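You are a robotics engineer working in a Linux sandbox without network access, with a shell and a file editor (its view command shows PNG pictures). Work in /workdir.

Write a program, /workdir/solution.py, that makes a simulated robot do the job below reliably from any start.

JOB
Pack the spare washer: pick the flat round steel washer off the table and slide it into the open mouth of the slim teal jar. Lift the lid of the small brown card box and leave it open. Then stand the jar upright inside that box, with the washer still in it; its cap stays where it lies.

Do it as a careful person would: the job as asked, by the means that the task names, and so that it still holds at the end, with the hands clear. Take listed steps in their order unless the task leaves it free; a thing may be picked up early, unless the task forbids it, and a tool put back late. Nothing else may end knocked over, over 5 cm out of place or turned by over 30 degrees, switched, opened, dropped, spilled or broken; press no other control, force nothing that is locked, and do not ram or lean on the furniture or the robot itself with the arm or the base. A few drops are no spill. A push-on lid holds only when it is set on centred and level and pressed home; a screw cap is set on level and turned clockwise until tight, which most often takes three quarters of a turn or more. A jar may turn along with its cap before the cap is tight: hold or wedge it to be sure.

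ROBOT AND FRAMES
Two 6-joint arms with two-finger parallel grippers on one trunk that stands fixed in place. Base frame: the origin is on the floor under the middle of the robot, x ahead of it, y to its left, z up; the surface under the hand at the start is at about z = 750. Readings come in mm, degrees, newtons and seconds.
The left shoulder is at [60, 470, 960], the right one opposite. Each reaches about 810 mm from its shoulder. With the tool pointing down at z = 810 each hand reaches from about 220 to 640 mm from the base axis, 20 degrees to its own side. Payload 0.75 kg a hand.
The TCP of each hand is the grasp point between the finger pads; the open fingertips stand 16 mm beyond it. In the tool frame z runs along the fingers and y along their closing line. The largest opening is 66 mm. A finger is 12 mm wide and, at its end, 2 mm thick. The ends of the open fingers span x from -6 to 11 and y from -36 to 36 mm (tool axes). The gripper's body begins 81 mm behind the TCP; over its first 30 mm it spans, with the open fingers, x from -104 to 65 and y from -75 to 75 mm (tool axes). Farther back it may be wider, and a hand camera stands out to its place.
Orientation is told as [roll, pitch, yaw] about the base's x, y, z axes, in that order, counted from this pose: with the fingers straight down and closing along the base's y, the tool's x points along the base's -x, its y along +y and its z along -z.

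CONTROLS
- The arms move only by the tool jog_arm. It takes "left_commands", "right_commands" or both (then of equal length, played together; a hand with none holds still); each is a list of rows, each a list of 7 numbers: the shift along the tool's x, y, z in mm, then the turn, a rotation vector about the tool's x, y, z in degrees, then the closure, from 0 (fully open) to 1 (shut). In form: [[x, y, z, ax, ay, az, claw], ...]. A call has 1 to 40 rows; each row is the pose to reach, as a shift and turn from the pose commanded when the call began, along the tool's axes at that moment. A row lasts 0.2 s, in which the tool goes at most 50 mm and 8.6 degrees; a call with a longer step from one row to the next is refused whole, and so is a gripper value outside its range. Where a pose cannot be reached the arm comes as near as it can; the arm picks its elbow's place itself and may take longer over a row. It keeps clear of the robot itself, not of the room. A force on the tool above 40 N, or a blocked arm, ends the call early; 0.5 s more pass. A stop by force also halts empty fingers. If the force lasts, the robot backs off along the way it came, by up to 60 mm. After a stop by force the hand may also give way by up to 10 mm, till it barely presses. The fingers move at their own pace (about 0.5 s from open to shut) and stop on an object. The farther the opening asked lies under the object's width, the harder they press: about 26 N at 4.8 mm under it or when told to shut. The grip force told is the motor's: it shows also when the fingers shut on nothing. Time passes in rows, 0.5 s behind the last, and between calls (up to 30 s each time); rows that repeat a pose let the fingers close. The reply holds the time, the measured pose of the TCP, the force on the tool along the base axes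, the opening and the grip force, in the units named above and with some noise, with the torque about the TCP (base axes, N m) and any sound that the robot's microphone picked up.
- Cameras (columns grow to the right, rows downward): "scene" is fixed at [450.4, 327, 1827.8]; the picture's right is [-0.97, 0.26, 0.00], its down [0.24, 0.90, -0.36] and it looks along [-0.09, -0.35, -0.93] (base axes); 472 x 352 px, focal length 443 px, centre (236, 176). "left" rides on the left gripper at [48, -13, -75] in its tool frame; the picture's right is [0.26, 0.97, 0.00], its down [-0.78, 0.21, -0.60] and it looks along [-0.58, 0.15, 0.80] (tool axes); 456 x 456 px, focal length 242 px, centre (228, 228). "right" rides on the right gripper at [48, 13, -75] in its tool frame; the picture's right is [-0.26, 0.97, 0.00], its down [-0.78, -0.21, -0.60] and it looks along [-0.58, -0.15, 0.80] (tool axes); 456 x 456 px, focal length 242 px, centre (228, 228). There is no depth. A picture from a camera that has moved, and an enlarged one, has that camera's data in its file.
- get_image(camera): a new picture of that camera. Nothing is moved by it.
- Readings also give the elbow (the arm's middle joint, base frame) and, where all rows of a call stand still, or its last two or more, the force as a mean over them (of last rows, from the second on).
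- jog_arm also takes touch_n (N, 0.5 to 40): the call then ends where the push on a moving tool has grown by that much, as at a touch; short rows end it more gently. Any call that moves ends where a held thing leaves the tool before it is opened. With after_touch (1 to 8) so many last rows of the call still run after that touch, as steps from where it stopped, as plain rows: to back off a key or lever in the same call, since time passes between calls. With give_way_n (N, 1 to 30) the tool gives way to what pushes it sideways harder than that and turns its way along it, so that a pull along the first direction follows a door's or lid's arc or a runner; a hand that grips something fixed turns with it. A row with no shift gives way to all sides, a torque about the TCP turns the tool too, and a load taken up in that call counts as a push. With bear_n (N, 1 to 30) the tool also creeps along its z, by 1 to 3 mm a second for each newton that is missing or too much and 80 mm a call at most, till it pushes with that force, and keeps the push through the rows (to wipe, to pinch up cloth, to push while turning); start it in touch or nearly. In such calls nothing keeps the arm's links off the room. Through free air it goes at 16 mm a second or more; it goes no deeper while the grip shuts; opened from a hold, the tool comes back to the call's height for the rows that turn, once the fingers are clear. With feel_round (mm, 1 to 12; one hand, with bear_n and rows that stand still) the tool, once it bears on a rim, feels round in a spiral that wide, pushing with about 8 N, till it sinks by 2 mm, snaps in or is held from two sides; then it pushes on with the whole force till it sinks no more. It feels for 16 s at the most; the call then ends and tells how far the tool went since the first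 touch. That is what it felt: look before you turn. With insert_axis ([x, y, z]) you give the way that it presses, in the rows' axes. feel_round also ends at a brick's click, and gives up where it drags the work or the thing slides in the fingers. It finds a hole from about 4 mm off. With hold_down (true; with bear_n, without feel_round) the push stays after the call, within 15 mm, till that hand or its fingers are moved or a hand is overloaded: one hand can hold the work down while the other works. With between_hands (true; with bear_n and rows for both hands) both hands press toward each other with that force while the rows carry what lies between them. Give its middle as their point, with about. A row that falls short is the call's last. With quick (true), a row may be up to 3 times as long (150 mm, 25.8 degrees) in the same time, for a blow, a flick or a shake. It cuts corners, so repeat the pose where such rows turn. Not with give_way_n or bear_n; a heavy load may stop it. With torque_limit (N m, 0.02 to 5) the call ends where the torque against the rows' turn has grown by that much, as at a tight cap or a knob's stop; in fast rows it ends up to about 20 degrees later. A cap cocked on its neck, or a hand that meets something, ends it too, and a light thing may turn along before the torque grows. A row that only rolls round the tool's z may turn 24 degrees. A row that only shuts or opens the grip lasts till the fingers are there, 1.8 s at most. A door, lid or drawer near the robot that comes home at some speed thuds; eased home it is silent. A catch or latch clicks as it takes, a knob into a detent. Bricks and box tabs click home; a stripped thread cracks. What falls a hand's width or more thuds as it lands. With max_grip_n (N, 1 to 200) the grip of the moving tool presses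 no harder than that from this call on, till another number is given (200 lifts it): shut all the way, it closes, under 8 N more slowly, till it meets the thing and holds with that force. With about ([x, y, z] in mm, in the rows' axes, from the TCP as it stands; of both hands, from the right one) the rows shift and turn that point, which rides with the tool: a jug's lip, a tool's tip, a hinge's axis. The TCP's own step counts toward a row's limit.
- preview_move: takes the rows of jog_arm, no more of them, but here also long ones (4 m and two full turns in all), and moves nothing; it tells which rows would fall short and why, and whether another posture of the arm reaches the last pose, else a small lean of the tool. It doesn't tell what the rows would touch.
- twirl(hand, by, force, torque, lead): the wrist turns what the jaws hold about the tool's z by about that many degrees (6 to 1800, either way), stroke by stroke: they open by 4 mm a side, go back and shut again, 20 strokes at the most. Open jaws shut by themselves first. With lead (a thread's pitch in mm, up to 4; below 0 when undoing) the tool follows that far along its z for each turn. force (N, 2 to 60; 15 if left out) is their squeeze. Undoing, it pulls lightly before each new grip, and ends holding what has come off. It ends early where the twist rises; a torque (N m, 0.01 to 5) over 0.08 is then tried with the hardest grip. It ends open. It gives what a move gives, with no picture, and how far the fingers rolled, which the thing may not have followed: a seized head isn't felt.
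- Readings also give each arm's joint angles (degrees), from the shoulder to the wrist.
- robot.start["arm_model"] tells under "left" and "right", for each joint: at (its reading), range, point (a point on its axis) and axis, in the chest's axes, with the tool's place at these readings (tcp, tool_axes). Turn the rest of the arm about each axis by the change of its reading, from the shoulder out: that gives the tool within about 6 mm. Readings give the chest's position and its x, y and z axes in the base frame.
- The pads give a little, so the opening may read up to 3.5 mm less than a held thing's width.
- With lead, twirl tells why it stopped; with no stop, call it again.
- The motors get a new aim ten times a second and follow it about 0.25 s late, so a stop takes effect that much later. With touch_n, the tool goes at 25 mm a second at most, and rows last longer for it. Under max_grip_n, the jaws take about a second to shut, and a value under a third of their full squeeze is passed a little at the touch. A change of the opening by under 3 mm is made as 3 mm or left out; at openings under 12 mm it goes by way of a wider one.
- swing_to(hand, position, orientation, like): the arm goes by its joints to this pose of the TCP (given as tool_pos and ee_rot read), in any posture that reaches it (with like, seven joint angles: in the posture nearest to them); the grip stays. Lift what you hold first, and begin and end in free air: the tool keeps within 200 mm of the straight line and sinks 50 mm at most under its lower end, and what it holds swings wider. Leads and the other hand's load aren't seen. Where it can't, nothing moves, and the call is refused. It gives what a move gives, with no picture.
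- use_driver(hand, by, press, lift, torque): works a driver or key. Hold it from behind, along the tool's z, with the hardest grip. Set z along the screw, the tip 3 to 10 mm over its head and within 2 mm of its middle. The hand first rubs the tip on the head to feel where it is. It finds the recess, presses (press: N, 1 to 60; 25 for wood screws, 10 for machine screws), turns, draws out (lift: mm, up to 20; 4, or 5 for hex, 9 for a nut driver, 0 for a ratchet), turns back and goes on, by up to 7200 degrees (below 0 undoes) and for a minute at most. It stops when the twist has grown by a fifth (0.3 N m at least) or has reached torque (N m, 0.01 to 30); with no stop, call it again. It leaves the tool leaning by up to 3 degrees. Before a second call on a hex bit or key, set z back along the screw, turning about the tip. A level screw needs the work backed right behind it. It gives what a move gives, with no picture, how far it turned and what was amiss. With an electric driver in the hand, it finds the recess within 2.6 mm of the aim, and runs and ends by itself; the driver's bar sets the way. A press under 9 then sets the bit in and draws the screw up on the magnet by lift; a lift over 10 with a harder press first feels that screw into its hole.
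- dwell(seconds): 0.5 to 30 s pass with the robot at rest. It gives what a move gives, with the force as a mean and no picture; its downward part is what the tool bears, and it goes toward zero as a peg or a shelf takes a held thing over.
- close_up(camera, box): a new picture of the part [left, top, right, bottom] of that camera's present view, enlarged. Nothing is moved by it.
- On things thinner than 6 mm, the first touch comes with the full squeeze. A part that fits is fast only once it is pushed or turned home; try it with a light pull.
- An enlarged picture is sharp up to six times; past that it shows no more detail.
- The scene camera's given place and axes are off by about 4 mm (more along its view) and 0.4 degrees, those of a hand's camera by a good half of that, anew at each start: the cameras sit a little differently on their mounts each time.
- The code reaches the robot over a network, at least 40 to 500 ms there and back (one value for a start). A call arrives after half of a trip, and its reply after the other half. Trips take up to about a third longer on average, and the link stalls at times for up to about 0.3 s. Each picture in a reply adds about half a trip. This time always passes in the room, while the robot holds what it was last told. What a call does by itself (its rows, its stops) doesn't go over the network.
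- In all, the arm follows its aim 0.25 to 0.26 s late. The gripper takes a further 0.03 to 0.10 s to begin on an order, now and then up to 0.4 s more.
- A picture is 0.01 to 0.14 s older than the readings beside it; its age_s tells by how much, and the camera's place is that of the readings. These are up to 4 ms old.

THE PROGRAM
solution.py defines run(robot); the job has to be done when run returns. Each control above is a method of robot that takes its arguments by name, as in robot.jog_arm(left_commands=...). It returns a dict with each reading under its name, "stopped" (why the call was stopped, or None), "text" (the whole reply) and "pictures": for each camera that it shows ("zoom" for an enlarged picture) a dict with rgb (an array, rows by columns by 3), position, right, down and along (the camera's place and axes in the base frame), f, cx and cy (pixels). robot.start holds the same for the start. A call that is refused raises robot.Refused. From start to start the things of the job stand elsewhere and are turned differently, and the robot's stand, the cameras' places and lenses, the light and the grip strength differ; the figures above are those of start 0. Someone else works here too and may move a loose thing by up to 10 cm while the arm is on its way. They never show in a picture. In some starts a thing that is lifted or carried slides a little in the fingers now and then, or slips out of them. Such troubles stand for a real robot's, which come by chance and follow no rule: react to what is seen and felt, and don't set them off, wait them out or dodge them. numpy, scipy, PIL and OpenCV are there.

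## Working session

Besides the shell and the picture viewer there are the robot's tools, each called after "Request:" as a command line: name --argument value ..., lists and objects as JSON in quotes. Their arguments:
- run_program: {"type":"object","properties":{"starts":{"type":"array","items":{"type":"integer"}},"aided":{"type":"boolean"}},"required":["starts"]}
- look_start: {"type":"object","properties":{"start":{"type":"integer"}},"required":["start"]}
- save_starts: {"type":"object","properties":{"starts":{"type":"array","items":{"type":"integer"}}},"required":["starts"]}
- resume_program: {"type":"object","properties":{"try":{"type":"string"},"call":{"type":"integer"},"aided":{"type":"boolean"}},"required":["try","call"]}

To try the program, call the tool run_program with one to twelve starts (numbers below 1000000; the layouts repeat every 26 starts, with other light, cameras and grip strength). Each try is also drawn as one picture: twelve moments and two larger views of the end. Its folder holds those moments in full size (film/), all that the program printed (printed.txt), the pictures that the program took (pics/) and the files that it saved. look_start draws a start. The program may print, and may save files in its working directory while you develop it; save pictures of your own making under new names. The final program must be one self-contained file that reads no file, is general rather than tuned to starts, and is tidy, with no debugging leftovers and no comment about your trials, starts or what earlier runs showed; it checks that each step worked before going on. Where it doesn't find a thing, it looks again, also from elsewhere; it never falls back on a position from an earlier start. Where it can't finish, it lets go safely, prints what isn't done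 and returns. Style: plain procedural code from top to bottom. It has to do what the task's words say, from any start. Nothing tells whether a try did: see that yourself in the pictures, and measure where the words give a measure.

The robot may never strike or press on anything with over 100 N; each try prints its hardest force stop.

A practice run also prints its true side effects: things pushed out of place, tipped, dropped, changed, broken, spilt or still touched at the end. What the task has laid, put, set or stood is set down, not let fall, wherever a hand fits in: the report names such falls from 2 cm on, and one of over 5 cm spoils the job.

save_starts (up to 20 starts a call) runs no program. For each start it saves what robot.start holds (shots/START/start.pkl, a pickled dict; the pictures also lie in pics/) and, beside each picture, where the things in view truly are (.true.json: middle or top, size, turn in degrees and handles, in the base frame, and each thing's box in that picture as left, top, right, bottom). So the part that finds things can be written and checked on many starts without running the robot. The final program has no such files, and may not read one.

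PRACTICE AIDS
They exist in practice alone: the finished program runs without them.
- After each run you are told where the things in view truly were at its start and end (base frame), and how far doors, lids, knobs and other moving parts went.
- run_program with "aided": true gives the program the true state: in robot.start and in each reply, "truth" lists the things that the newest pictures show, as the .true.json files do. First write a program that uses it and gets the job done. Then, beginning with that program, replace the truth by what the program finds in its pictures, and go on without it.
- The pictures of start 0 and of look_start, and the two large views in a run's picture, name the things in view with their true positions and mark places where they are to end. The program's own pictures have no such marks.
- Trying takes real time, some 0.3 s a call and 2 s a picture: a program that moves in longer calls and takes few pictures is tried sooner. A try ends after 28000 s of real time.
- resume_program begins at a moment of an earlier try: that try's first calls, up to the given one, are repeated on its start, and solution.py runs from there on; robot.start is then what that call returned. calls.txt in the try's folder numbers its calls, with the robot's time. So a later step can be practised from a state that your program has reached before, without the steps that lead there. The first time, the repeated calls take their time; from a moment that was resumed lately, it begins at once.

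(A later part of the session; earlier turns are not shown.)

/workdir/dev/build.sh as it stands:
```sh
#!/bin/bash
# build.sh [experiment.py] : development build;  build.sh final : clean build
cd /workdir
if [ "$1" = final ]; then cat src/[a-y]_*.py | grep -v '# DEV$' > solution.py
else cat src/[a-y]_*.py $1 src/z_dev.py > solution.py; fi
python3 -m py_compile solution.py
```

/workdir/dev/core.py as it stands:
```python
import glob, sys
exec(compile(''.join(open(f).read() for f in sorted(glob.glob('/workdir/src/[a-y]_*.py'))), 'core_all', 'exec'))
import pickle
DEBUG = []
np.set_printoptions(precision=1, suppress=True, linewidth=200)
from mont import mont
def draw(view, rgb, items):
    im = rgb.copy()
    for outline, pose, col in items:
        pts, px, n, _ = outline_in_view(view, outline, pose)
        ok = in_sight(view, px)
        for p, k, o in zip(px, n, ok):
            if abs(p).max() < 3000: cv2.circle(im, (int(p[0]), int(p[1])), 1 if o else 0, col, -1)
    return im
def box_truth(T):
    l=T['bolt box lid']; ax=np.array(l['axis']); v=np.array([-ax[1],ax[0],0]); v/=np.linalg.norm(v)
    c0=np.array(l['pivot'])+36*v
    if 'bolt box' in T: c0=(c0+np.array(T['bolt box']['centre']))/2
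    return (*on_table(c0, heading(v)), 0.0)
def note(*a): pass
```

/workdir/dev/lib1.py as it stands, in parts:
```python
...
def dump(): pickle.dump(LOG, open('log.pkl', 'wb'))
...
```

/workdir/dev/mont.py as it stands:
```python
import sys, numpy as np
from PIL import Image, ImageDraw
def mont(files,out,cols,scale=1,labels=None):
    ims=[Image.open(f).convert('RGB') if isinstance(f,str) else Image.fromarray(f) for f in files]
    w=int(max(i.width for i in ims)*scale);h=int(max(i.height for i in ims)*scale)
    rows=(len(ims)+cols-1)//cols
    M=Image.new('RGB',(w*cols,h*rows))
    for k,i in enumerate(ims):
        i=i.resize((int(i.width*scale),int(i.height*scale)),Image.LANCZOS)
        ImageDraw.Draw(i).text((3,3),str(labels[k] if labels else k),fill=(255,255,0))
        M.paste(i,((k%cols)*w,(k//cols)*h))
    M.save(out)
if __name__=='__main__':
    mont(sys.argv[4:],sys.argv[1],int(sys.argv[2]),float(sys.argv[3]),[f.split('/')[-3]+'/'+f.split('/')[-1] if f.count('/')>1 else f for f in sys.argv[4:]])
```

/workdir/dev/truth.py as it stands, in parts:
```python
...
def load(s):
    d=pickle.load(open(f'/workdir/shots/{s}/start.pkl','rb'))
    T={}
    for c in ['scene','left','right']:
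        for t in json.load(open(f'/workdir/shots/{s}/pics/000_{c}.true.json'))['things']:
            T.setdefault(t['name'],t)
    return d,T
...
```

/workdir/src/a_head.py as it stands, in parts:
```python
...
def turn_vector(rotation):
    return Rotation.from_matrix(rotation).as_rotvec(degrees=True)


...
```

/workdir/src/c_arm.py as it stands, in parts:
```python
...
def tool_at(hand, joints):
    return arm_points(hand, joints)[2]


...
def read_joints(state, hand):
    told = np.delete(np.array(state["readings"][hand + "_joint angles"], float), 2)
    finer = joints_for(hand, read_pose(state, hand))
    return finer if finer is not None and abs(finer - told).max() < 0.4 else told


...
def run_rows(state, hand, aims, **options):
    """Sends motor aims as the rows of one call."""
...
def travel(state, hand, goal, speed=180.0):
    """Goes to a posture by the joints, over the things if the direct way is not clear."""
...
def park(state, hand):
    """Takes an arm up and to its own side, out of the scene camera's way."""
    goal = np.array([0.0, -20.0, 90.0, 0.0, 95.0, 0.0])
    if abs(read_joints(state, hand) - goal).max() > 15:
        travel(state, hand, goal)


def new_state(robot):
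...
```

Request:
run_program --starts '[6,10]' --aided true

```text
start 6: the program ran to its end; ended at 144 s after 108 calls; force stops 0; side effects: fixing is still touched; picture: runs/012_start6/film.png
truly, at the start (base frame, mm): washer middle [316.0, -213.0, 751.0], turned 92.0 degrees; teal jar top [380.0, 78.0, 754.0], turned -106.0 degrees; bolt box lid middle [536.0, 255.0, 801.0], turned to -0.0 degrees (shut 0.0, open 130.0); teal ribbed jar middle [380.0, 78.0, 847.0], turned -106.0 degrees; spares box top [538.0, 251.0, 754.0], turned -154.0 degrees
truly, at the end (base frame, mm): washer middle [378.0, 78.0, 964.0], turned 137.0 degrees; bolt box lid middle [536.0, 255.0, 801.0], turned to -0.0 degrees (shut 0.0, open 130.0); teal ribbed jar middle [380.0, 78.0, 847.0], turned -106.0 degrees; spares box top [538.0, 251.0, 754.0], turned -154.0 degrees; teal ribbed jar cap middle [600.0, 0.0, 760.0], turned -90.0 degrees; bolt box middle [538.0, 251.0, 775.0], turned -154.0 degrees
truly, parts that move: bolt box lid turns from 0 (shut) to 130 (open) degrees: -0 at the start, -0 to -0 on the way, -0 at the end
 0 c5 search scene jar 0.8 [ 3.2  3.6 -0.6] [-0.1 -0.4  0. ]
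 1 c7 search scene box 0.92 [10.   2.8  0.4] [-0.4  0.1 -3.3] 0.0
 2 c9 search scene washer 1.0 [ 0.2  0.7 -0.1] [ 0. -0. -0.]
reach right 0 0 0 1.0
 3 c11 fix right washer 1.0 [-0.4 -9.6 -1.6] [-1.8  0.6  0. ]
 4 c13 fix right washer 1.0 [ 0.2 -0.8  0.9] [-0.6  0.4  0. ]
 5 c17 fix right washer 0.92 [ 0.7 -0.6  0.4] [-0.   0.7  0. ]
 6 c19 fix right washer 0.93 [ 0.3 -0.   0.1] [ 0.2 -0.1  0. ]
washer miss [-0.7  0.5  0.6]
reach right 0 30 0 1.0
  call 22 stopped: stopped in row 5 (right hand): the held thing left the tool; the commanded pose is now the measured one
Trouble: the right arm was stopped on its way
 7 c27 search scene jar 0.82 [ 3.2  3.5 -0.6] [-0.1 -0.4  0. ]
 8 c29 search scene washer 1.0 [ 0.6 -0.1 -0. ] [ 0. -0. -0.]
reach right 0 0 0 1.0
 9 c31 fix right washer 1.0 [-0.8  2.   0. ] [-0.5 -0.1 -0. ]
10 c33 fix right washer 1.0 [ 0.5 -1.8 -0.5] [ 0.3 -0.3  0. ]
11 c36 fix right washer 0.95 [ 0.5 -0.8  0.8] [-0.1  0.5  0. ]
12 c38 fix right washer 0.95 [ 0.3 -0.  -0.4] [ 0.3 -0.1  0. ]
washer miss [-0.6  0.9  0.5]
reach right 0 30 0 1.0
13 c42 fix right jar 0.85 [ 2.7 -0.8 -4.4] [-0.8 -0.5  0. ]
14 c44 fix right jar 0.74 [0.7 0.1 1.1] [ 0.1 -0.1 -0. ]
15 c49 fix right jar 0.71 [-0.8 -0.5 -1.7] [-0.2  0.1  0. ]
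16 c54 fix right jar 0.81 [ 0.4 -0.3  1. ] [ 0.1 -0.1 -0. ]
Trouble: the right hand does not get to its place at the jar
Trouble: the jar is nowhere to be seen
Trouble: the jar is nowhere to be seen
Trouble: the jar is nowhere to be seen

start 10: the program ran to its end; ended at 156 s after 117 calls; force stops 0; side effects: none; picture: runs/012_start10/film.png
truly, at the start (base frame, mm): washer middle [476.0, -170.0, 751.0], turned 74.0 degrees; teal jar top [327.0, 74.0, 754.0], turned 55.0 degrees; bolt box lid middle [566.0, 194.0, 801.0], turned to -0.0 degrees (shut 0.0, open 130.0); teal ribbed jar middle [327.0, 74.0, 847.0], turned 55.0 degrees; spares box top [569.0, 192.0, 754.0], turned -125.0 degrees
truly, at the end (base frame, mm): teal jar top [327.0, 74.0, 754.0], turned 55.0 degrees; bolt box lid middle [566.0, 194.0, 801.0], turned to -0.0 degrees (shut 0.0, open 130.0); teal ribbed jar middle [327.0, 74.0, 847.0], turned 55.0 degrees; spares box top [569.0, 192.0, 754.0], turned -125.0 degrees
truly, parts that move: bolt box lid turns from 0 (shut) to 130 (open) degrees: -0 at the start, -0 to -0 on the way, -0 at the end
ox 0.84 [ 1.  15.1  0.6] [0.4 0.5 4.9] 0.0
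 2 c14 search scene washer 0.99 [-0.3 -0.   0.1] [-0. -0. -0.]
reach right 0 0 0 1.0
 3 c16 fix right washer 0.96 [  4.1 -11.8  -0.8] [-1.2 -0.4  0. ]
 4 c18 fix right washer 0.96 [1.  1.3 1.3] [-0.6  0.3 -0. ]
 5 c23 fix right washer 0.05 [ 4.3 -0.9  2.4] [-0.  -0.2  0. ]
Trouble: the washer is not where it was seen
 6 c32 search scene jar 0.61 [13.4  1.3  0.1] [ 0.8 -0.3  0.1]
 7 c34 search scene washer 1.0 [0.3 0.1 0. ] [-0. -0.  0.]
reach right 0 0 0 1.0
 8 c36 fix right washer 1.0 [ 0.3 -2.  -1.6] [-0.7 -0.2  0. ]
 9 c38 fix right washer 0.95 [ 1.4 -0.5  0.5] [ 0.2 -0.2  0. ]
10 c41 fix right washer 0.95 [ 0.5 -0.2  0.6] [0.6 0.5 0. ]
11 c43 fix right washer 0.97 [ 0.2  0.  -0.3] [0.3 0.1 0. ]
washer miss [-0.5 -0.1  0.6]
reach right 0 20 0 1.0
12 c47 fix right jar 0.92 [-0.6 -4.4 -0.3] [-0.5  0.2 -0. ]
13 c50 fix right jar 0.83 [0.  1.2 1.7] [ 0.2 -0.1  0. ]
14 c53 fix right jar 0.81 [-0.4 -1.4 -3.3] [-0.3  0.1 -0. ]
15 c56 fix right jar 0.85 [ 0.3 -0.   0.3] [ 0.1 -0.1 -0. ]
  call 58 heard: thud
16 c62 fix right jar 0.88 [-2.5  1.4  0.2] [ 0.   0.3 -0. ]
17 c64 fix right jar 0.86 [-0.2  0.5 -0.2] [0.  0.1 0. ]
18 c65 inside jar 0 [0. 0. 0.] [0. 0. 0.]
19 c73 search scene jar 0.64 [9.6 5.2 0.4] [ 0.7 -0.4 -0.1]
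20 c75 search scene box 0.84 [ 1.1 15.1  0.6] [  0.3   0.5 -15.1] 0.0
21 c77 front box 0.56 [ 1.2 -5.2 -1.6] [ 1.9  0.6 -3.3] -0.0
22 c77 front box 0.88 [ 1.1 -5.8 -2. ] [ 1.9  0.6 -3.3] 0.0
label 0.20853395760059357 0.7080332040786743
hook (np.float64(11.871455371848185), 'left', [0, 36, 0, 1]) 1.0
23 c79 fix left box 0.78 [ 0.8 -0.5  0.4] [ 0.4 -0.6 -0.2] -0.7
24 c81 fix left box 0.98 [-1.9  0.4  0.1] [-0.4  0.8  0.1] -0.7
25 c83 fix left box 0.58 [ 1.6 -1.4 -1.3] [ 0.8 -1.7  0.4] -0.7
Trouble: the box is not where it was seen
26 c91 search scene jar 0.64 [8.4 4.8 0.1] [ 0.6 -0.1  0. ]
27 c93 search scene box 0.86 [ 0.9 15.2  0.4] [  0.1   0.2 -15.3] 6.7
Trouble: no hand can reach under the lid
28 c99 search scene jar 0.63 [9.1 5.2 0.2] [ 0.7 -0.3  0. ]
29 c101 search scene box 0.87 [ 0.8 15.2  0.4] [  0.2   0.3 -15.3] 6.4
Trouble: no hand can reach under the lid
30 c107 search scene jar 0.64 [9.2 5.2 0.2] [ 0.7 -0.3  0.1]
31 c109 search scene box 0.86 [ 1.  15.1  0.6] [0.4 0.5 4.8] 0.5
Trouble: no hand can reach under the lid
32 c115 search scene jar 0.64 [9.4 5.2 0.3] [ 0.7 -0.3 -0.1]
33 c117 search scene box 0.86 [ 0.9 15.2  0.4] [  0.2   0.3 -15.2] -4.4
Trouble: no hand can reach under the lid
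```

```bash
cd /workdir && python3 dev/mont.py dev/m1.png 4 0.85 runs/012_start10/fit_{00,04,05,12,16,18,22,23,24,25,26}.jpg runs/012_start6/fit_14.jpg; cat > dev/moves.py <<'E'
from core import *
d=pickle.load(open(f'/workdir/runs/{sys.argv[1]}/log.pkl','rb'))
a,b=int(sys.argv[2]),int(sys.argv[3])
for i,(m,kw,r) in enumerate(d['log']):
    if a<=i<=b and m=='jog_arm':
        h='left' if 'left_commands' in kw else 'right'; rows=kw[h+'_commands']
        print(i,h,len(rows),np.array(rows[-1]),'t',r['time_s'],r[h+'_tool_pos'],r[h+'_joint angles'],r[h+'_opening'],r[h+'_contact_force'])
E
cd dev; python3 moves.py 012_start6 41 54; python3 moves.py 012_start10 16 23;  python3 moves.py 012_start10 46 56
```

```text
41 right 19 [-208.4  165.5 -214.9   -4.5  -27.8  -15.     1. ] t 50.9 [380.1, 63.0, 1011.7] [58.9, 39.0, 0.0, 44.4, 0.5, 70.3, -0.7] 22.4 [-13.7, -24.4, -9.1]
43 right 3 [14.4  0.4 36.   0.9  0.  -0.1  1. ] t 52.6 [380.7, 68.5, 979.4] [59.4, 39.4, 0.0, 50.1, -0.5, 63.7, -0.3] 22.4 [3.5, 4.2, 6.4]
45 right 1 [-13.2  -5.3 -32.1   0.2  -2.8  -0.1   1. ] t 53.8 [381.8, 65.7, 985.9] [59.2, 38.5, 0.0, 50.5, -0.5, 63.8, -0.5] 22.4 [11.6, 18.8, 1.6]
46 right 1 [13.9  2.9 30.3 -0.1  2.9  0.3  1. ] t 54.6 [381.8, 66.0, 979.9] [59.3, 39.0, 0.0, 50.5, -1.0, 63.7, 0.2] 22.4 [-3.1, -5.5, 1.3]
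47 right 1 [ 0.2 -0.7  0.4 -0.3  0.  -0.3  1. ] t 55.5 [380.5, 66.5, 974.8] [59.3, 39.6, 0.0, 50.3, -0.6, 64.0, -0.3] 22.4 [-15.0, -22.9, -6.5]
48 right 1 [-15.7  -0.3 -31.3   0.   -3.7  -0.    1. ] t 56.6 [380.8, 67.8, 984.0] [59.3, 38.8, 0.0, 50.3, -0.4, 63.6, -0.4] 22.4 [2.9, 7.4, -3.9]
50 right 1 [18.4  0.1 31.3  0.1  3.9 -0.1  1. ] t 57.7 [381.0, 66.3, 978.2] [59.3, 39.3, 0.0, 50.3, -0.6, 64.0, -0.4] 22.4 [-7.0, -10.7, -1.4]
51 right 1 [-1.4  0.5  0.3 -0.1 -0.4  0.1  1. ] t 58.6 [381.5, 67.0, 975.2] [59.3, 39.7, 0.0, 50.1, -0.6, 64.0, -0.4] 22.4 [-14.4, -23.8, -6.9]
52 right 1 [-14.4  -0.4 -31.3   0.   -3.2   0.    1. ] t 59.4 [383.0, 67.6, 985.8] [59.1, 38.7, 0.0, 50.1, -0.4, 63.4, -0.5] 22.4 [8.2, 15.7, -0.7]
53 right 1 [18.1  3.7 30.6 -0.1  3.9 -0.2  1. ] t 60.3 [380.9, 67.0, 973.8] [59.3, 39.9, 0.0, 49.9, -0.5, 64.2, -0.5] 22.4 [-12.2, -20.2, -5.1]
17 right 5 [  5.1 -12.   60.4   1.3   0.8   0.4   0. ] t 22.0 [478.6, -172.2, 814.4] [35.8, 41.8, 0.0, 73.9, -1.1, 64.7, -0.3] 65.9 [2.2, 2.7, 5.2]
19 right 5 [0.  0.  0.  0.  0.  0.  0.4] t 24.8 [479.4, -173.7, 812.8] [35.8, 42.0, 0.0, 73.9, -1.4, 64.7, -0.3] 41.9 [-1.6, -1.9, 4.5]
20 right 4 [-6.   5.3 35.5  0.4 -0.  -0.3  0.4] t 26.6 [479.0, -170.6, 774.4] [36.2, 46.6, 0.0, 73.2, -1.8, 61.4, 0.4] 41.9 [-13.9, -11.1, 5.0]
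21 right 1 [ -7.3   0.3 -25.6  -0.2  -2.5  -0.1   0.4] t 27.7 [480.6, -168.3, 777.4] [36.3, 46.5, 0.0, 72.7, -1.8, 61.7, 0.4] 41.9 [7.1, 4.0, -7.9]
22 right 1 [ 3.9 -0.4  3.7 -0.   0.5  0.2  0.4] t 28.8 [479.8, -168.7, 777.4] [36.3, 46.3, 0.0, 73.1, -1.8, 61.4, 0.4] 41.9 [8.8, 4.8, -6.7]
46 right 19 [ -37.3  175.1 -200.4   -3.7  -16.9  -16.7    1. ] t 68.4 [327.9, 70.9, 1017.8] [63.7, 43.6, 0.0, 32.7, -0.2, 85.6, -0.9] 22.7 [-12.4, -25.6, -9.1]
48 right 3 [ 5.4 -5.4  5.3  0.2 -2.5  0.4  1. ] t 70.6 [328.9, 68.0, 987.5] [63.5, 40.4, 0.0, 44.5, -0.2, 76.8, -1.1] 22.7 [13.7, 29.9, 5.8]
49 right 1 [ 8.   0.2 27.  -0.1  2.9  0.1  1. ] t 71.8 [329.2, 67.7, 984.5] [63.5, 40.6, 0.0, 44.6, -0.2, 76.8, -1.0] 22.7 [-6.1, -13.2, -2.4]
51 right 1 [-0.1  3.3 -0.6  0.1 -0.  -0.1  1. ] t 73.6 [329.8, 67.9, 982.8] [63.5, 41.2, 0.0, 43.8, -0.3, 77.4, -1.0] 22.7 [-11.8, -25.5, -8.1]
52 right 1 [ -8.9   0.6 -30.3  -0.2  -3.4   0.1   1. ] t 74.7 [329.1, 69.2, 988.4] [63.6, 40.7, 0.0, 43.8, -0.3, 77.1, -0.9] 22.7 [10.7, 19.1, 1.6]
54 right 1 [12.6  0.  34.2  0.   3.6 -0.2  1. ] t 76.6 [328.3, 68.0, 981.8] [63.6, 40.6, 0.0, 45.1, -0.4, 76.4, -0.8] 22.7 [2.1, 3.5, 6.9]
55 right 1 [-2.3 -1.  -5.8  0.  -0.3 -0.   1. ] t 77.7 [328.6, 68.6, 982.3] [63.6, 41.3, 0.0, 43.7, -0.4, 77.4, -0.8] 22.7 [-11.8, -26.4, -7.6]
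```

View /workdir/dev/m1.png

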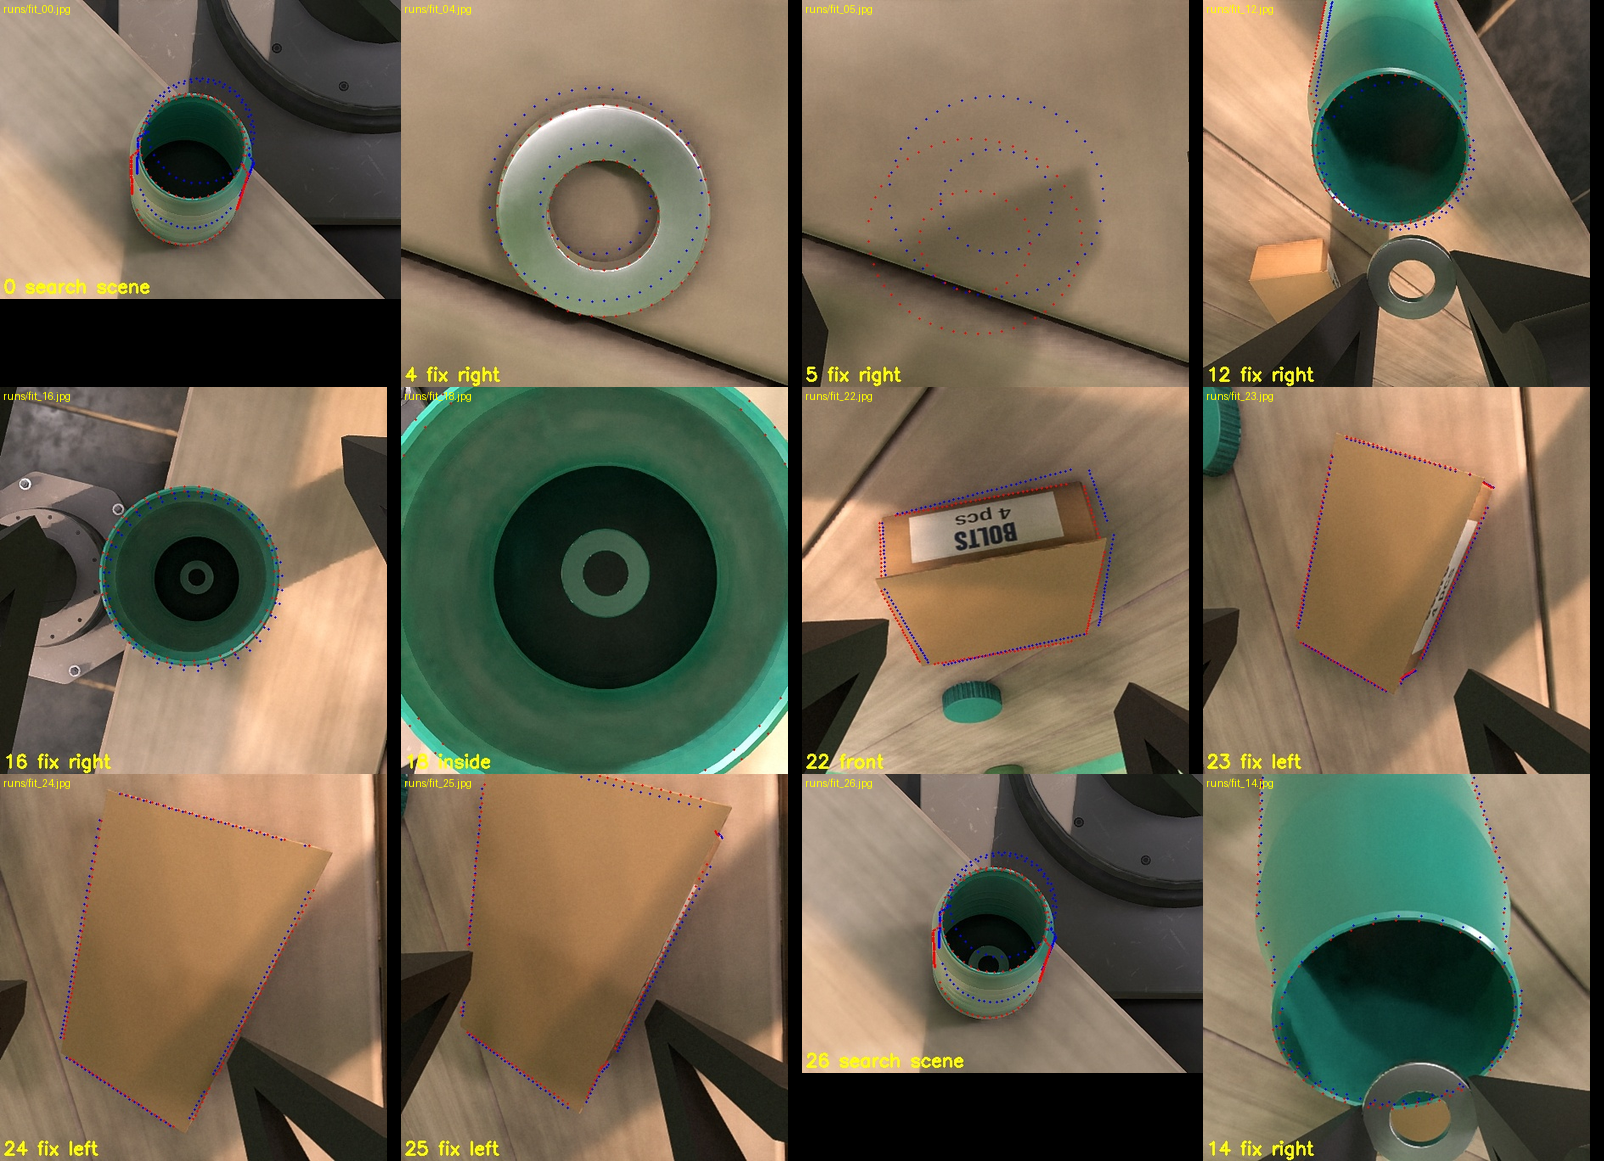

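```bash
cd /workdir && cat > dev/x3.py <<'E'
def jac(hand, q):
    p0, R0 = tool_at(hand, q); J = []
    for e in np.eye(6):
        p, R = tool_at(hand, q + 0.01 * e)
        J.append([*((p - p0) / 1000 / np.radians(0.01)), *(turn_vector(R @ R0.T) / 0.01)])
    return np.array(J)
def run(robot):
    state = new_state(robot)
    park(state, 'right')
    h = 'left'
    rec = []
    def go(aims, tag):
        run_rows(state, h, aims)
        q = read_joints(state, h); r = state['readings']
        rec.append((tag, len(aims), aims[-1].copy(), q, jac(h, q) @ [*r[h + '_contact_force'], *r[h + '_wrist_torque']], r['time_s']))
    for q0 in ([5, 42, 45, 0, 55, 0], [5, 5, 100, 0, 45, 0]):
        q0 = np.array(q0, float)
        travel(state, h, q0)
        a = state[h]['aim'].copy()
        go([a], 'rest')
        d = np.array([0.08, 0.3, 0.12, 0.06, 0.1, 0.1])
        for sign, n in ((-1, 16), (1, 16), (-1, 16), (1, 16)):
            for k in range(n):
                a = a + sign * d
                go([a], 'ramp')
        for sign, rows in ((-1, 1), (1, 1), (-1, 4), (1, 4), (-1, 12), (1, 12)):
            go([a + sign * 12 * d * (k + 1) / rows for k in range(rows)], 'jump')
            a = a + sign * 12 * d
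            go([a], 'wait'); go([a] * 10, 'wait')
    pickle.dump(rec, open('rec.pkl', 'wb'))
E
dev/build.sh dev/x3.py
```

```text
(no output)
```

Request:
run_program --starts '[6,3]'

```text
start 6: the program crashed; ended at 62 s after 67 calls; force stops 0; side effects: none; picture: runs/013_start6/film.png
truly, at the start (base frame, mm): washer middle [316.0, -213.0, 751.0], turned 92.0 degrees; teal jar top [380.0, 78.0, 754.0], turned -106.0 degrees; bolt box lid middle [536.0, 255.0, 801.0], turned to -0.0 degrees (shut 0.0, open 130.0); teal ribbed jar middle [380.0, 78.0, 847.0], turned -106.0 degrees; spares box top [538.0, 251.0, 754.0], turned -154.0 degrees
truly, at the end (base frame, mm): washer middle [316.0, -213.0, 751.0], turned 92.0 degrees; teal jar top [380.0, 78.0, 754.0], turned -106.0 degrees; bolt box lid middle [536.0, 255.0, 801.0], turned to -0.0 degrees (shut 0.0, open 130.0); teal ribbed jar middle [380.0, 78.0, 847.0], turned -106.0 degrees; spares box top [538.0, 251.0, 754.0], turned -154.0 degrees; bolt box middle [538.0, 251.0, 775.0], turned -154.0 degrees; microfibre cloth middle [801.0, 699.0, 753.0], its own corners [[621.0, 853.0, 754.0], [648.0, 531.0, 753.0], [970.0, 551.0, 754.0], [944.0, 873.0, 753.0]], 100% lying open; tumbler middle [500.0, 732.0, 796.0], turned -90.0 degrees
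truly, parts that move: bolt box lid turns from 0 (shut) to 130 (open) degrees: -0 at the start, -0 to -0 on the way, -0 at the end
Traceback (most recent call last):
  File "solution.py", line 1427, in run
    try: _run(Recorder(robot))
         ~~~~^^^^^^^^^^^^^^^^^
  File "solution.py", line 1377, in run
    go([a + sign * 12 * d * (k + 1) / rows for k in range(rows)], 'jump')
    ~~^^^^^^^^^^^^^^^^^^^^^^^^^^^^^^^^^^^^^^^^^^^^^^^^^^^^^^^^^^^^^^^^^^^
  File "solution.py", line 1363, in go
    run_rows(state, h, aims)
    ~~~~~~~~^^^^^^^^^^^^^^^^
  File "solution.py", line 541, in run_rows
    state["readings"] = state["robot"].jog_arm(**{hand + "_commands": rows}, **options)
                        ~~~~~~~~~~~~~~~~~~~~~~^^^^^^^^^^^^^^^^^^^^^^^^^^^^^^^^^^^^^^^^^
  File "solution.py", line 1391, in call
    r = f(**kw); self.n += 1
Refused: row 1 steps farther than a row can; nothing moved

start 3: the program crashed; ended at 55 s after 67 calls; force stops 0; side effects: none; picture: runs/013_start3/film.png
truly, at the start (base frame, mm): washer middle [310.0, -155.0, 751.0], turned 127.0 degrees; bolt box lid middle [564.0, 327.0, 801.0], turned to -0.0 degrees (shut 0.0, open 130.0); teal ribbed jar middle [394.0, 164.0, 847.0], turned -78.0 degrees; spares box top [568.0, 328.0, 754.0], turned -70.0 degrees; bolt box middle [568.0, 328.0, 775.0], turned -70.0 degrees
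truly, at the end (base frame, mm): washer middle [310.0, -155.0, 751.0], turned 127.0 degrees; bolt box lid middle [564.0, 327.0, 801.0], turned to -0.0 degrees (shut 0.0, open 130.0); teal ribbed jar middle [394.0, 164.0, 847.0], turned -78.0 degrees; spares box top [568.0, 328.0, 754.0], turned -70.0 degrees; bolt box middle [568.0, 328.0, 775.0], turned -70.0 degrees; microfibre cloth middle [801.0, 649.0, 753.0], its own corners [[621.0, 803.0, 754.0], [648.0, 481.0, 753.0], [970.0, 501.0, 754.0], [944.0, 823.0, 753.0]], 100% lying open; tumbler middle [500.0, 660.0, 796.0], turned -90.0 degrees
truly, parts that move: bolt box lid turns from 0 (shut) to 130 (open) degrees: -0 at the start, -0 to -0 on the way, -0 at the end
Traceback (most recent call last):
  File "solution.py", line 1427, in run
    try: _run(Recorder(robot))
         ~~~~^^^^^^^^^^^^^^^^^
  File "solution.py", line 1377, in run
    go([a + sign * 12 * d * (k + 1) / rows for k in range(rows)], 'jump')
    ~~^^^^^^^^^^^^^^^^^^^^^^^^^^^^^^^^^^^^^^^^^^^^^^^^^^^^^^^^^^^^^^^^^^^
  File "solution.py", line 1363, in go
    run_rows(state, h, aims)
    ~~~~~~~~^^^^^^^^^^^^^^^^
  File "solution.py", line 541, in run_rows
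    state["readings"] = state["robot"].jog_arm(**{hand + "_commands": rows}, **options)
                        ~~~~~~~~~~~~~~~~~~~~~~^^^^^^^^^^^^^^^^^^^^^^^^^^^^^^^^^^^^^^^^^
  File "solution.py", line 1391, in call
    r = f(**kw); self.n += 1
Refused: row 1 steps farther than a row can; nothing moved
```

```bash
cd /workdir && sed -i 's/((-1, 1), (1, 1), (-1, 4)/((-1, 2), (1, 2), (-1, 4)/' dev/x3.py && dev/build.sh dev/x3.py
```

```text
(no output)
```

Request:
run_program --starts '[6,3]' --aided true

```text
start 6: the program ran to its end; ended at 186 s after 168 calls; force stops 0; side effects: none; picture: runs/014_start6/film.png
truly, at the start (base frame, mm): washer middle [316.0, -213.0, 751.0], turned 92.0 degrees; teal jar top [380.0, 78.0, 754.0], turned -106.0 degrees; bolt box lid middle [536.0, 255.0, 801.0], turned to -0.0 degrees (shut 0.0, open 130.0); teal ribbed jar middle [380.0, 78.0, 847.0], turned -106.0 degrees; spares box top [538.0, 251.0, 754.0], turned -154.0 degrees
truly, at the end (base frame, mm): washer middle [316.0, -213.0, 751.0], turned 92.0 degrees; teal jar top [380.0, 78.0, 754.0], turned -106.0 degrees; bolt box lid middle [536.0, 255.0, 801.0], turned to -0.0 degrees (shut 0.0, open 130.0); teal ribbed jar middle [380.0, 78.0, 847.0], turned -106.0 degrees; spares box top [538.0, 251.0, 754.0], turned -154.0 degrees; bolt box middle [538.0, 251.0, 775.0], turned -154.0 degrees; tumbler middle [500.0, 732.0, 796.0], turned -90.0 degrees
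truly, parts that move: bolt box lid turns from 0 (shut) to 130 (open) degrees: -0 at the start, -0 to -0 on the way, -0 at the end

start 3: the program ran to its end; ended at 169 s after 168 calls; force stops 0; side effects: none; picture: runs/014_start3/film.png
truly, at the start (base frame, mm): washer middle [310.0, -155.0, 751.0], turned 127.0 degrees; bolt box lid middle [564.0, 327.0, 801.0], turned to -0.0 degrees (shut 0.0, open 130.0); teal ribbed jar middle [394.0, 164.0, 847.0], turned -78.0 degrees; spares box top [568.0, 328.0, 754.0], turned -70.0 degrees; bolt box middle [568.0, 328.0, 775.0], turned -70.0 degrees
truly, at the end (base frame, mm): washer middle [310.0, -155.0, 751.0], turned 127.0 degrees; bolt box lid middle [564.0, 327.0, 801.0], turned to -0.0 degrees (shut 0.0, open 130.0); teal ribbed jar middle [394.0, 164.0, 847.0], turned -78.0 degrees; spares box top [568.0, 328.0, 754.0], turned -70.0 degrees; bolt box middle [568.0, 328.0, 775.0], turned -70.0 degrees; tumbler middle [500.0, 660.0, 796.0], turned -90.0 degrees; microfibre cloth middle [801.0, 649.0, 753.0], its own corners [[621.0, 803.0, 754.0], [648.0, 481.0, 753.0], [970.0, 501.0, 754.0], [944.0, 823.0, 753.0]], 100% lying open
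truly, parts that move: bolt box lid turns from 0 (shut) to 130 (open) degrees: -0 at the start, -0 to -0 on the way, -0 at the end
```

```bash
cd /workdir && python3 - <<'E'
import pickle, numpy as np
np.set_printoptions(precision=2,suppress=True,linewidth=200,floatmode='fixed',sign=' ')
rec=pickle.load(open('runs/014_start6/rec.pkl','rb'))
q0=rec[0][3]
for k,(tag,n,a,q,tau,t) in enumerate(rec[:83]):
    if 33<=k<=48: continue
    print(k,tag[:1],n,'q',(q-q0)[[0,1,2,4]],'lead',(a-q)[[0,1,2,4]],'tau',tau[[0,1,2,4]])
E
```

```text
0 r 1 q [ 0.00  0.00  0.00  0.00] lead [-0.27 -0.41 -0.45 -0.60] tau [ 0.52  2.80  6.65  5.52]
1 r 1 q [ 0.01 -0.03  0.06 -0.52] lead [-0.35 -0.67 -0.62 -0.17] tau [ 0.59  2.24  4.89  4.01]
2 r 1 q [-0.19  0.02 -0.33 -0.89] lead [-0.24 -1.03 -0.35  0.10] tau [ 0.40 -2.96 -3.87 -2.34]
3 r 1 q [-0.22 -0.00 -0.31 -0.90] lead [-0.28 -1.30 -0.50 -0.00] tau [ 0.12  4.16  6.26  4.19]
4 r 1 q [-0.37  0.06 -0.66 -0.70] lead [-0.21 -1.66 -0.27 -0.29] tau [ 0.46  1.96  2.64  1.85]
5 r 1 q [-0.47 -0.02 -0.51 -1.08] lead [-0.20 -1.89 -0.54 -0.02] tau [ 0.52  1.47  0.69  0.12]
6 r 1 q [-0.46  0.08 -1.13 -0.86] lead [-0.29 -2.28 -0.03 -0.34] tau [ 0.53  3.21  3.69  2.21]
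7 r 1 q [-0.56  0.02 -1.04 -1.11] lead [-0.27 -2.53 -0.25 -0.19] tau [ 0.63 -0.02 -2.96 -2.77]
8 r 1 q [-0.70  0.07 -1.13 -1.26] lead [-0.21 -2.87 -0.28 -0.14] tau [ 0.18 -0.26 -4.55 -4.26]
9 r 1 q [-0.73  0.05 -1.10 -1.47] lead [-0.26 -3.15 -0.43 -0.02] tau [ 0.68  2.52 -0.92 -1.87]
10 r 1 q [-0.82 -0.26 -1.17 -1.59] lead [-0.24 -3.14 -0.48 -0.01] tau [ 0.48  1.55 -1.86 -2.35]
11 r 1 q [-0.89 -0.41 -1.24 -1.79] lead [-0.26 -3.29 -0.53  0.09] tau [ 0.03  4.83  3.11  0.83]
12 r 1 q [-0.99 -0.93 -1.51 -2.10] lead [-0.24 -3.07 -0.38  0.30] tau [ 0.42  0.17 -3.01 -2.92]
13 r 1 q [-1.04 -1.11 -1.63 -2.01] lead [-0.27 -3.20 -0.38  0.12] tau [ 0.29  1.60 -2.29 -2.81]
14 r 1 q [-1.17 -1.53 -1.66 -2.08] lead [-0.22 -3.08 -0.47  0.08] tau [-0.19  2.01 -1.21 -2.06]
15 r 1 q [-1.24 -1.88 -1.51 -2.19] lead [-0.23 -3.02 -0.74  0.09] tau [ 0.25  3.33  0.40 -1.05]
16 r 1 q [-1.42 -1.86 -2.04 -2.07] lead [-0.13 -3.34 -0.32 -0.13] tau [ 0.13  5.38  3.40  0.93]
17 r 1 q [-1.38 -2.04 -2.01 -2.44] lead [-0.08 -2.87 -0.24  0.34] tau [ 0.22 -0.52 -4.93 -4.54]
18 r 1 q [-1.36 -1.96 -2.19 -2.14] lead [-0.02 -2.65  0.06  0.14] tau [-0.00  1.26 -0.85 -1.53]
19 r 1 q [-1.39 -2.08 -1.68 -2.20] lead [ 0.09 -2.22 -0.33  0.31] tau [-0.39  1.96  1.10  0.07]
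20 r 1 q [-1.43 -2.05 -1.30 -2.40] lead [ 0.20 -1.96 -0.58  0.61] tau [ 0.40 -0.31 -2.86 -2.77]
21 r 1 q [-1.28 -2.04 -1.31 -2.11] lead [ 0.13 -1.67 -0.46  0.41] tau [-0.63 -0.88 -2.52 -2.04]
22 r 1 q [-1.23 -2.03 -1.32 -1.99] lead [ 0.17 -1.37 -0.32  0.40] tau [-0.33 -2.47 -3.92 -2.87]
23 r 1 q [-1.14 -2.02 -1.13 -1.78] lead [ 0.16 -1.08 -0.40  0.29] tau [-0.39  1.65  3.76  2.86]
24 r 1 q [-1.00 -2.02 -1.11 -1.30] lead [ 0.10 -0.79 -0.30 -0.10] tau [-0.48  3.20  6.70  5.11]
25 r 1 q [-0.81 -2.06 -0.94 -1.62] lead [-0.02 -0.44 -0.34  0.32] tau [-0.62 -4.45 -3.82 -1.66]
26 r 1 q [-0.82 -1.69 -1.07 -1.36] lead [ 0.07 -0.51 -0.10  0.16] tau [ 0.09 -0.68  0.73  1.00]
27 r 1 q [-0.83 -1.51 -0.80 -1.49] lead [ 0.16 -0.39 -0.24  0.40] tau [-0.71 -3.55 -3.26 -1.63]
28 r 1 q [-0.68 -0.89 -0.79 -1.13] lead [ 0.10 -0.72 -0.13  0.13] tau [-0.68  0.31  2.87  2.57]
29 r 1 q [-0.59 -0.51 -0.68 -1.01] lead [ 0.08 -0.79 -0.13  0.12] tau [-0.23  1.69  4.47  3.53]
30 r 1 q [-0.58 -0.43 -0.53 -1.15] lead [ 0.15 -0.57 -0.16  0.35] tau [-0.08 -2.11 -0.88  0.07]
31 r 1 q [-0.46 -0.29 -0.13 -1.08] lead [ 0.11 -0.41 -0.44  0.38] tau [-0.48 -0.56  1.08  1.15]
32 r 1 q [-0.47  0.03 -0.30 -0.93] lead [ 0.20 -0.43 -0.15  0.33] tau [-0.72 -3.84 -3.05 -1.28]
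49 r 1 q [-1.30 -2.69 -1.52 -2.36] lead [-0.17 -2.21 -0.73  0.27] tau [ 0.30  4.13  3.69  1.68]
50 r 1 q [-1.32 -2.68 -1.56 -2.33] lead [-0.06 -1.92 -0.57  0.34] tau [ 0.36 -0.23 -2.47 -2.34]
51 r 1 q [-1.30 -2.65 -1.57 -2.26] lead [-0.00 -1.66 -0.44  0.36] tau [-0.28 -0.23 -1.61 -1.67]
52 r 1 q [-1.33 -2.62 -1.67 -1.89] lead [ 0.10 -1.39 -0.22  0.09] tau [-0.32 -0.17  0.12  0.05]
53 r 1 q [-1.24 -2.57 -1.26 -2.12] lead [ 0.10 -1.13 -0.50  0.42] tau [-0.22 -1.42 -1.57 -0.90]
54 r 1 q [-1.21 -2.60 -1.20 -2.04] lead [ 0.14 -0.81 -0.45  0.45] tau [-0.79  1.68  4.08  3.15]
55 r 1 q [-1.05 -2.62 -1.16 -2.05] lead [ 0.07 -0.48 -0.36  0.55] tau [-0.34 -2.36 -0.60  0.38]
56 r 1 q [-1.03 -2.49 -0.81 -2.04] lead [ 0.12 -0.31 -0.60  0.64] tau [-0.01 -1.53 -0.23  0.33]
57 r 1 q [-0.97 -2.32 -0.56 -2.05] lead [ 0.15 -0.19 -0.72  0.75] tau [-0.04 -3.92 -3.19 -1.27]
58 r 1 q [-0.92 -2.18 -0.30 -2.14] lead [ 0.17 -0.03 -0.87  0.95] tau [-0.61 -3.41 -2.84 -1.27]
59 r 1 q [-0.71 -1.34 -0.32 -1.36] lead [ 0.05 -0.57 -0.73  0.26] tau [ 0.06  3.68  7.13  5.24]
60 r 1 q [-0.73 -1.19 -0.23 -1.20] lead [ 0.15 -0.42 -0.70  0.20] tau [-0.80  2.59  5.51  4.14]
61 r 1 q [-0.63 -0.98 -0.22 -1.20] lead [ 0.13 -0.32 -0.58  0.31] tau [-0.42 -1.14  0.58  1.05]
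62 r 1 q [-0.46 -0.95  0.37 -1.72] lead [ 0.04 -0.05 -1.06  0.92] tau [-0.33 -3.61 -3.05 -1.23]
63 r 1 q [-0.35 -0.46  0.31 -1.26] lead [ 0.00 -0.25 -0.88  0.56] tau [-0.38 -2.76 -1.63 -0.28]
64 r 1 q [-0.28 -0.07  0.34 -1.17] lead [ 0.01 -0.34 -0.78  0.57] tau [-0.33  0.26  2.62  2.31]
65 j 2 q [-1.08 -1.30 -0.28 -2.45] lead [-0.14 -2.71 -1.60  0.66] tau [ 0.22  4.55  3.08  1.15]
66 w 1 q [-1.08 -1.22 -0.67 -2.35] lead [-0.14 -2.79 -1.22  0.56] tau [ 0.54  4.87  3.37  1.22]
67 w 10 q [-1.08 -1.22 -0.67 -2.35] lead [-0.14 -2.79 -1.22  0.56] tau [ 0.52  4.75  3.26  1.14]
68 j 2 q [-0.20 -0.10 -0.22 -0.98] lead [-0.06 -0.30 -0.23  0.39] tau [ 0.58 -2.73 -2.44 -1.30]
69 w 1 q [-0.19 -0.18  0.01 -1.14] lead [-0.07 -0.23 -0.46  0.54] tau [-0.29 -3.77 -2.90 -1.26]
70 w 10 q [-0.19 -0.18  0.01 -1.14] lead [-0.07 -0.23 -0.46  0.54] tau [-0.44 -3.61 -3.06 -1.51]
71 j 4 q [-0.99 -1.31 -0.22 -2.42] lead [-0.24 -2.69 -1.67  0.62] tau [ 0.43  4.10  1.96  0.32]
72 w 1 q [-0.99 -1.31 -0.29 -2.35] lead [-0.24 -2.70 -1.60  0.56] tau [ 0.32  4.47  2.17  0.38]
73 w 10 q [-0.99 -1.30 -0.31 -2.33] lead [-0.24 -2.70 -1.57  0.53] tau [ 0.75  3.94  1.71  0.14]
74 j 4 q [-0.41 -0.16  0.08 -1.12] lead [ 0.15 -0.24 -0.52  0.52] tau [-0.85 -4.25 -3.42 -1.40]
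75 w 1 q [-0.38 -0.03 -0.06 -1.01] lead [ 0.12 -0.37 -0.39  0.41] tau [-0.69 -4.41 -3.45 -1.33]
76 w 10 q [-0.38 -0.03 -0.06 -1.01] lead [ 0.12 -0.37 -0.39  0.41] tau [-0.74 -3.65 -3.11 -1.33]
77 j 12 q [-0.96 -0.83 -1.19 -1.82] lead [-0.27 -3.17 -0.69  0.02] tau [ 0.42  4.11  1.97  0.24]
78 w 1 q [-1.00 -0.82 -1.27 -1.75] lead [-0.22 -3.18 -0.62 -0.05] tau [ 0.87  4.06  1.33 -0.32]
79 w 10 q [-1.00 -0.82 -1.27 -1.75] lead [-0.22 -3.18 -0.62 -0.05] tau [ 0.49  3.85  1.36 -0.20]
80 j 12 q [-0.34 -0.21  0.36 -1.25] lead [ 0.08 -0.19 -0.80  0.65] tau [-0.42 -1.81 -0.28  0.51]
81 w 1 q [-0.36 -0.21  0.40 -1.29] lead [ 0.09 -0.19 -0.84  0.69] tau [-0.43 -1.68 -0.28  0.47]
82 w 10 q [-0.36 -0.21  0.40 -1.29] lead [ 0.09 -0.19 -0.84  0.69] tau [-1.01 -1.77 -0.33  0.45]
```

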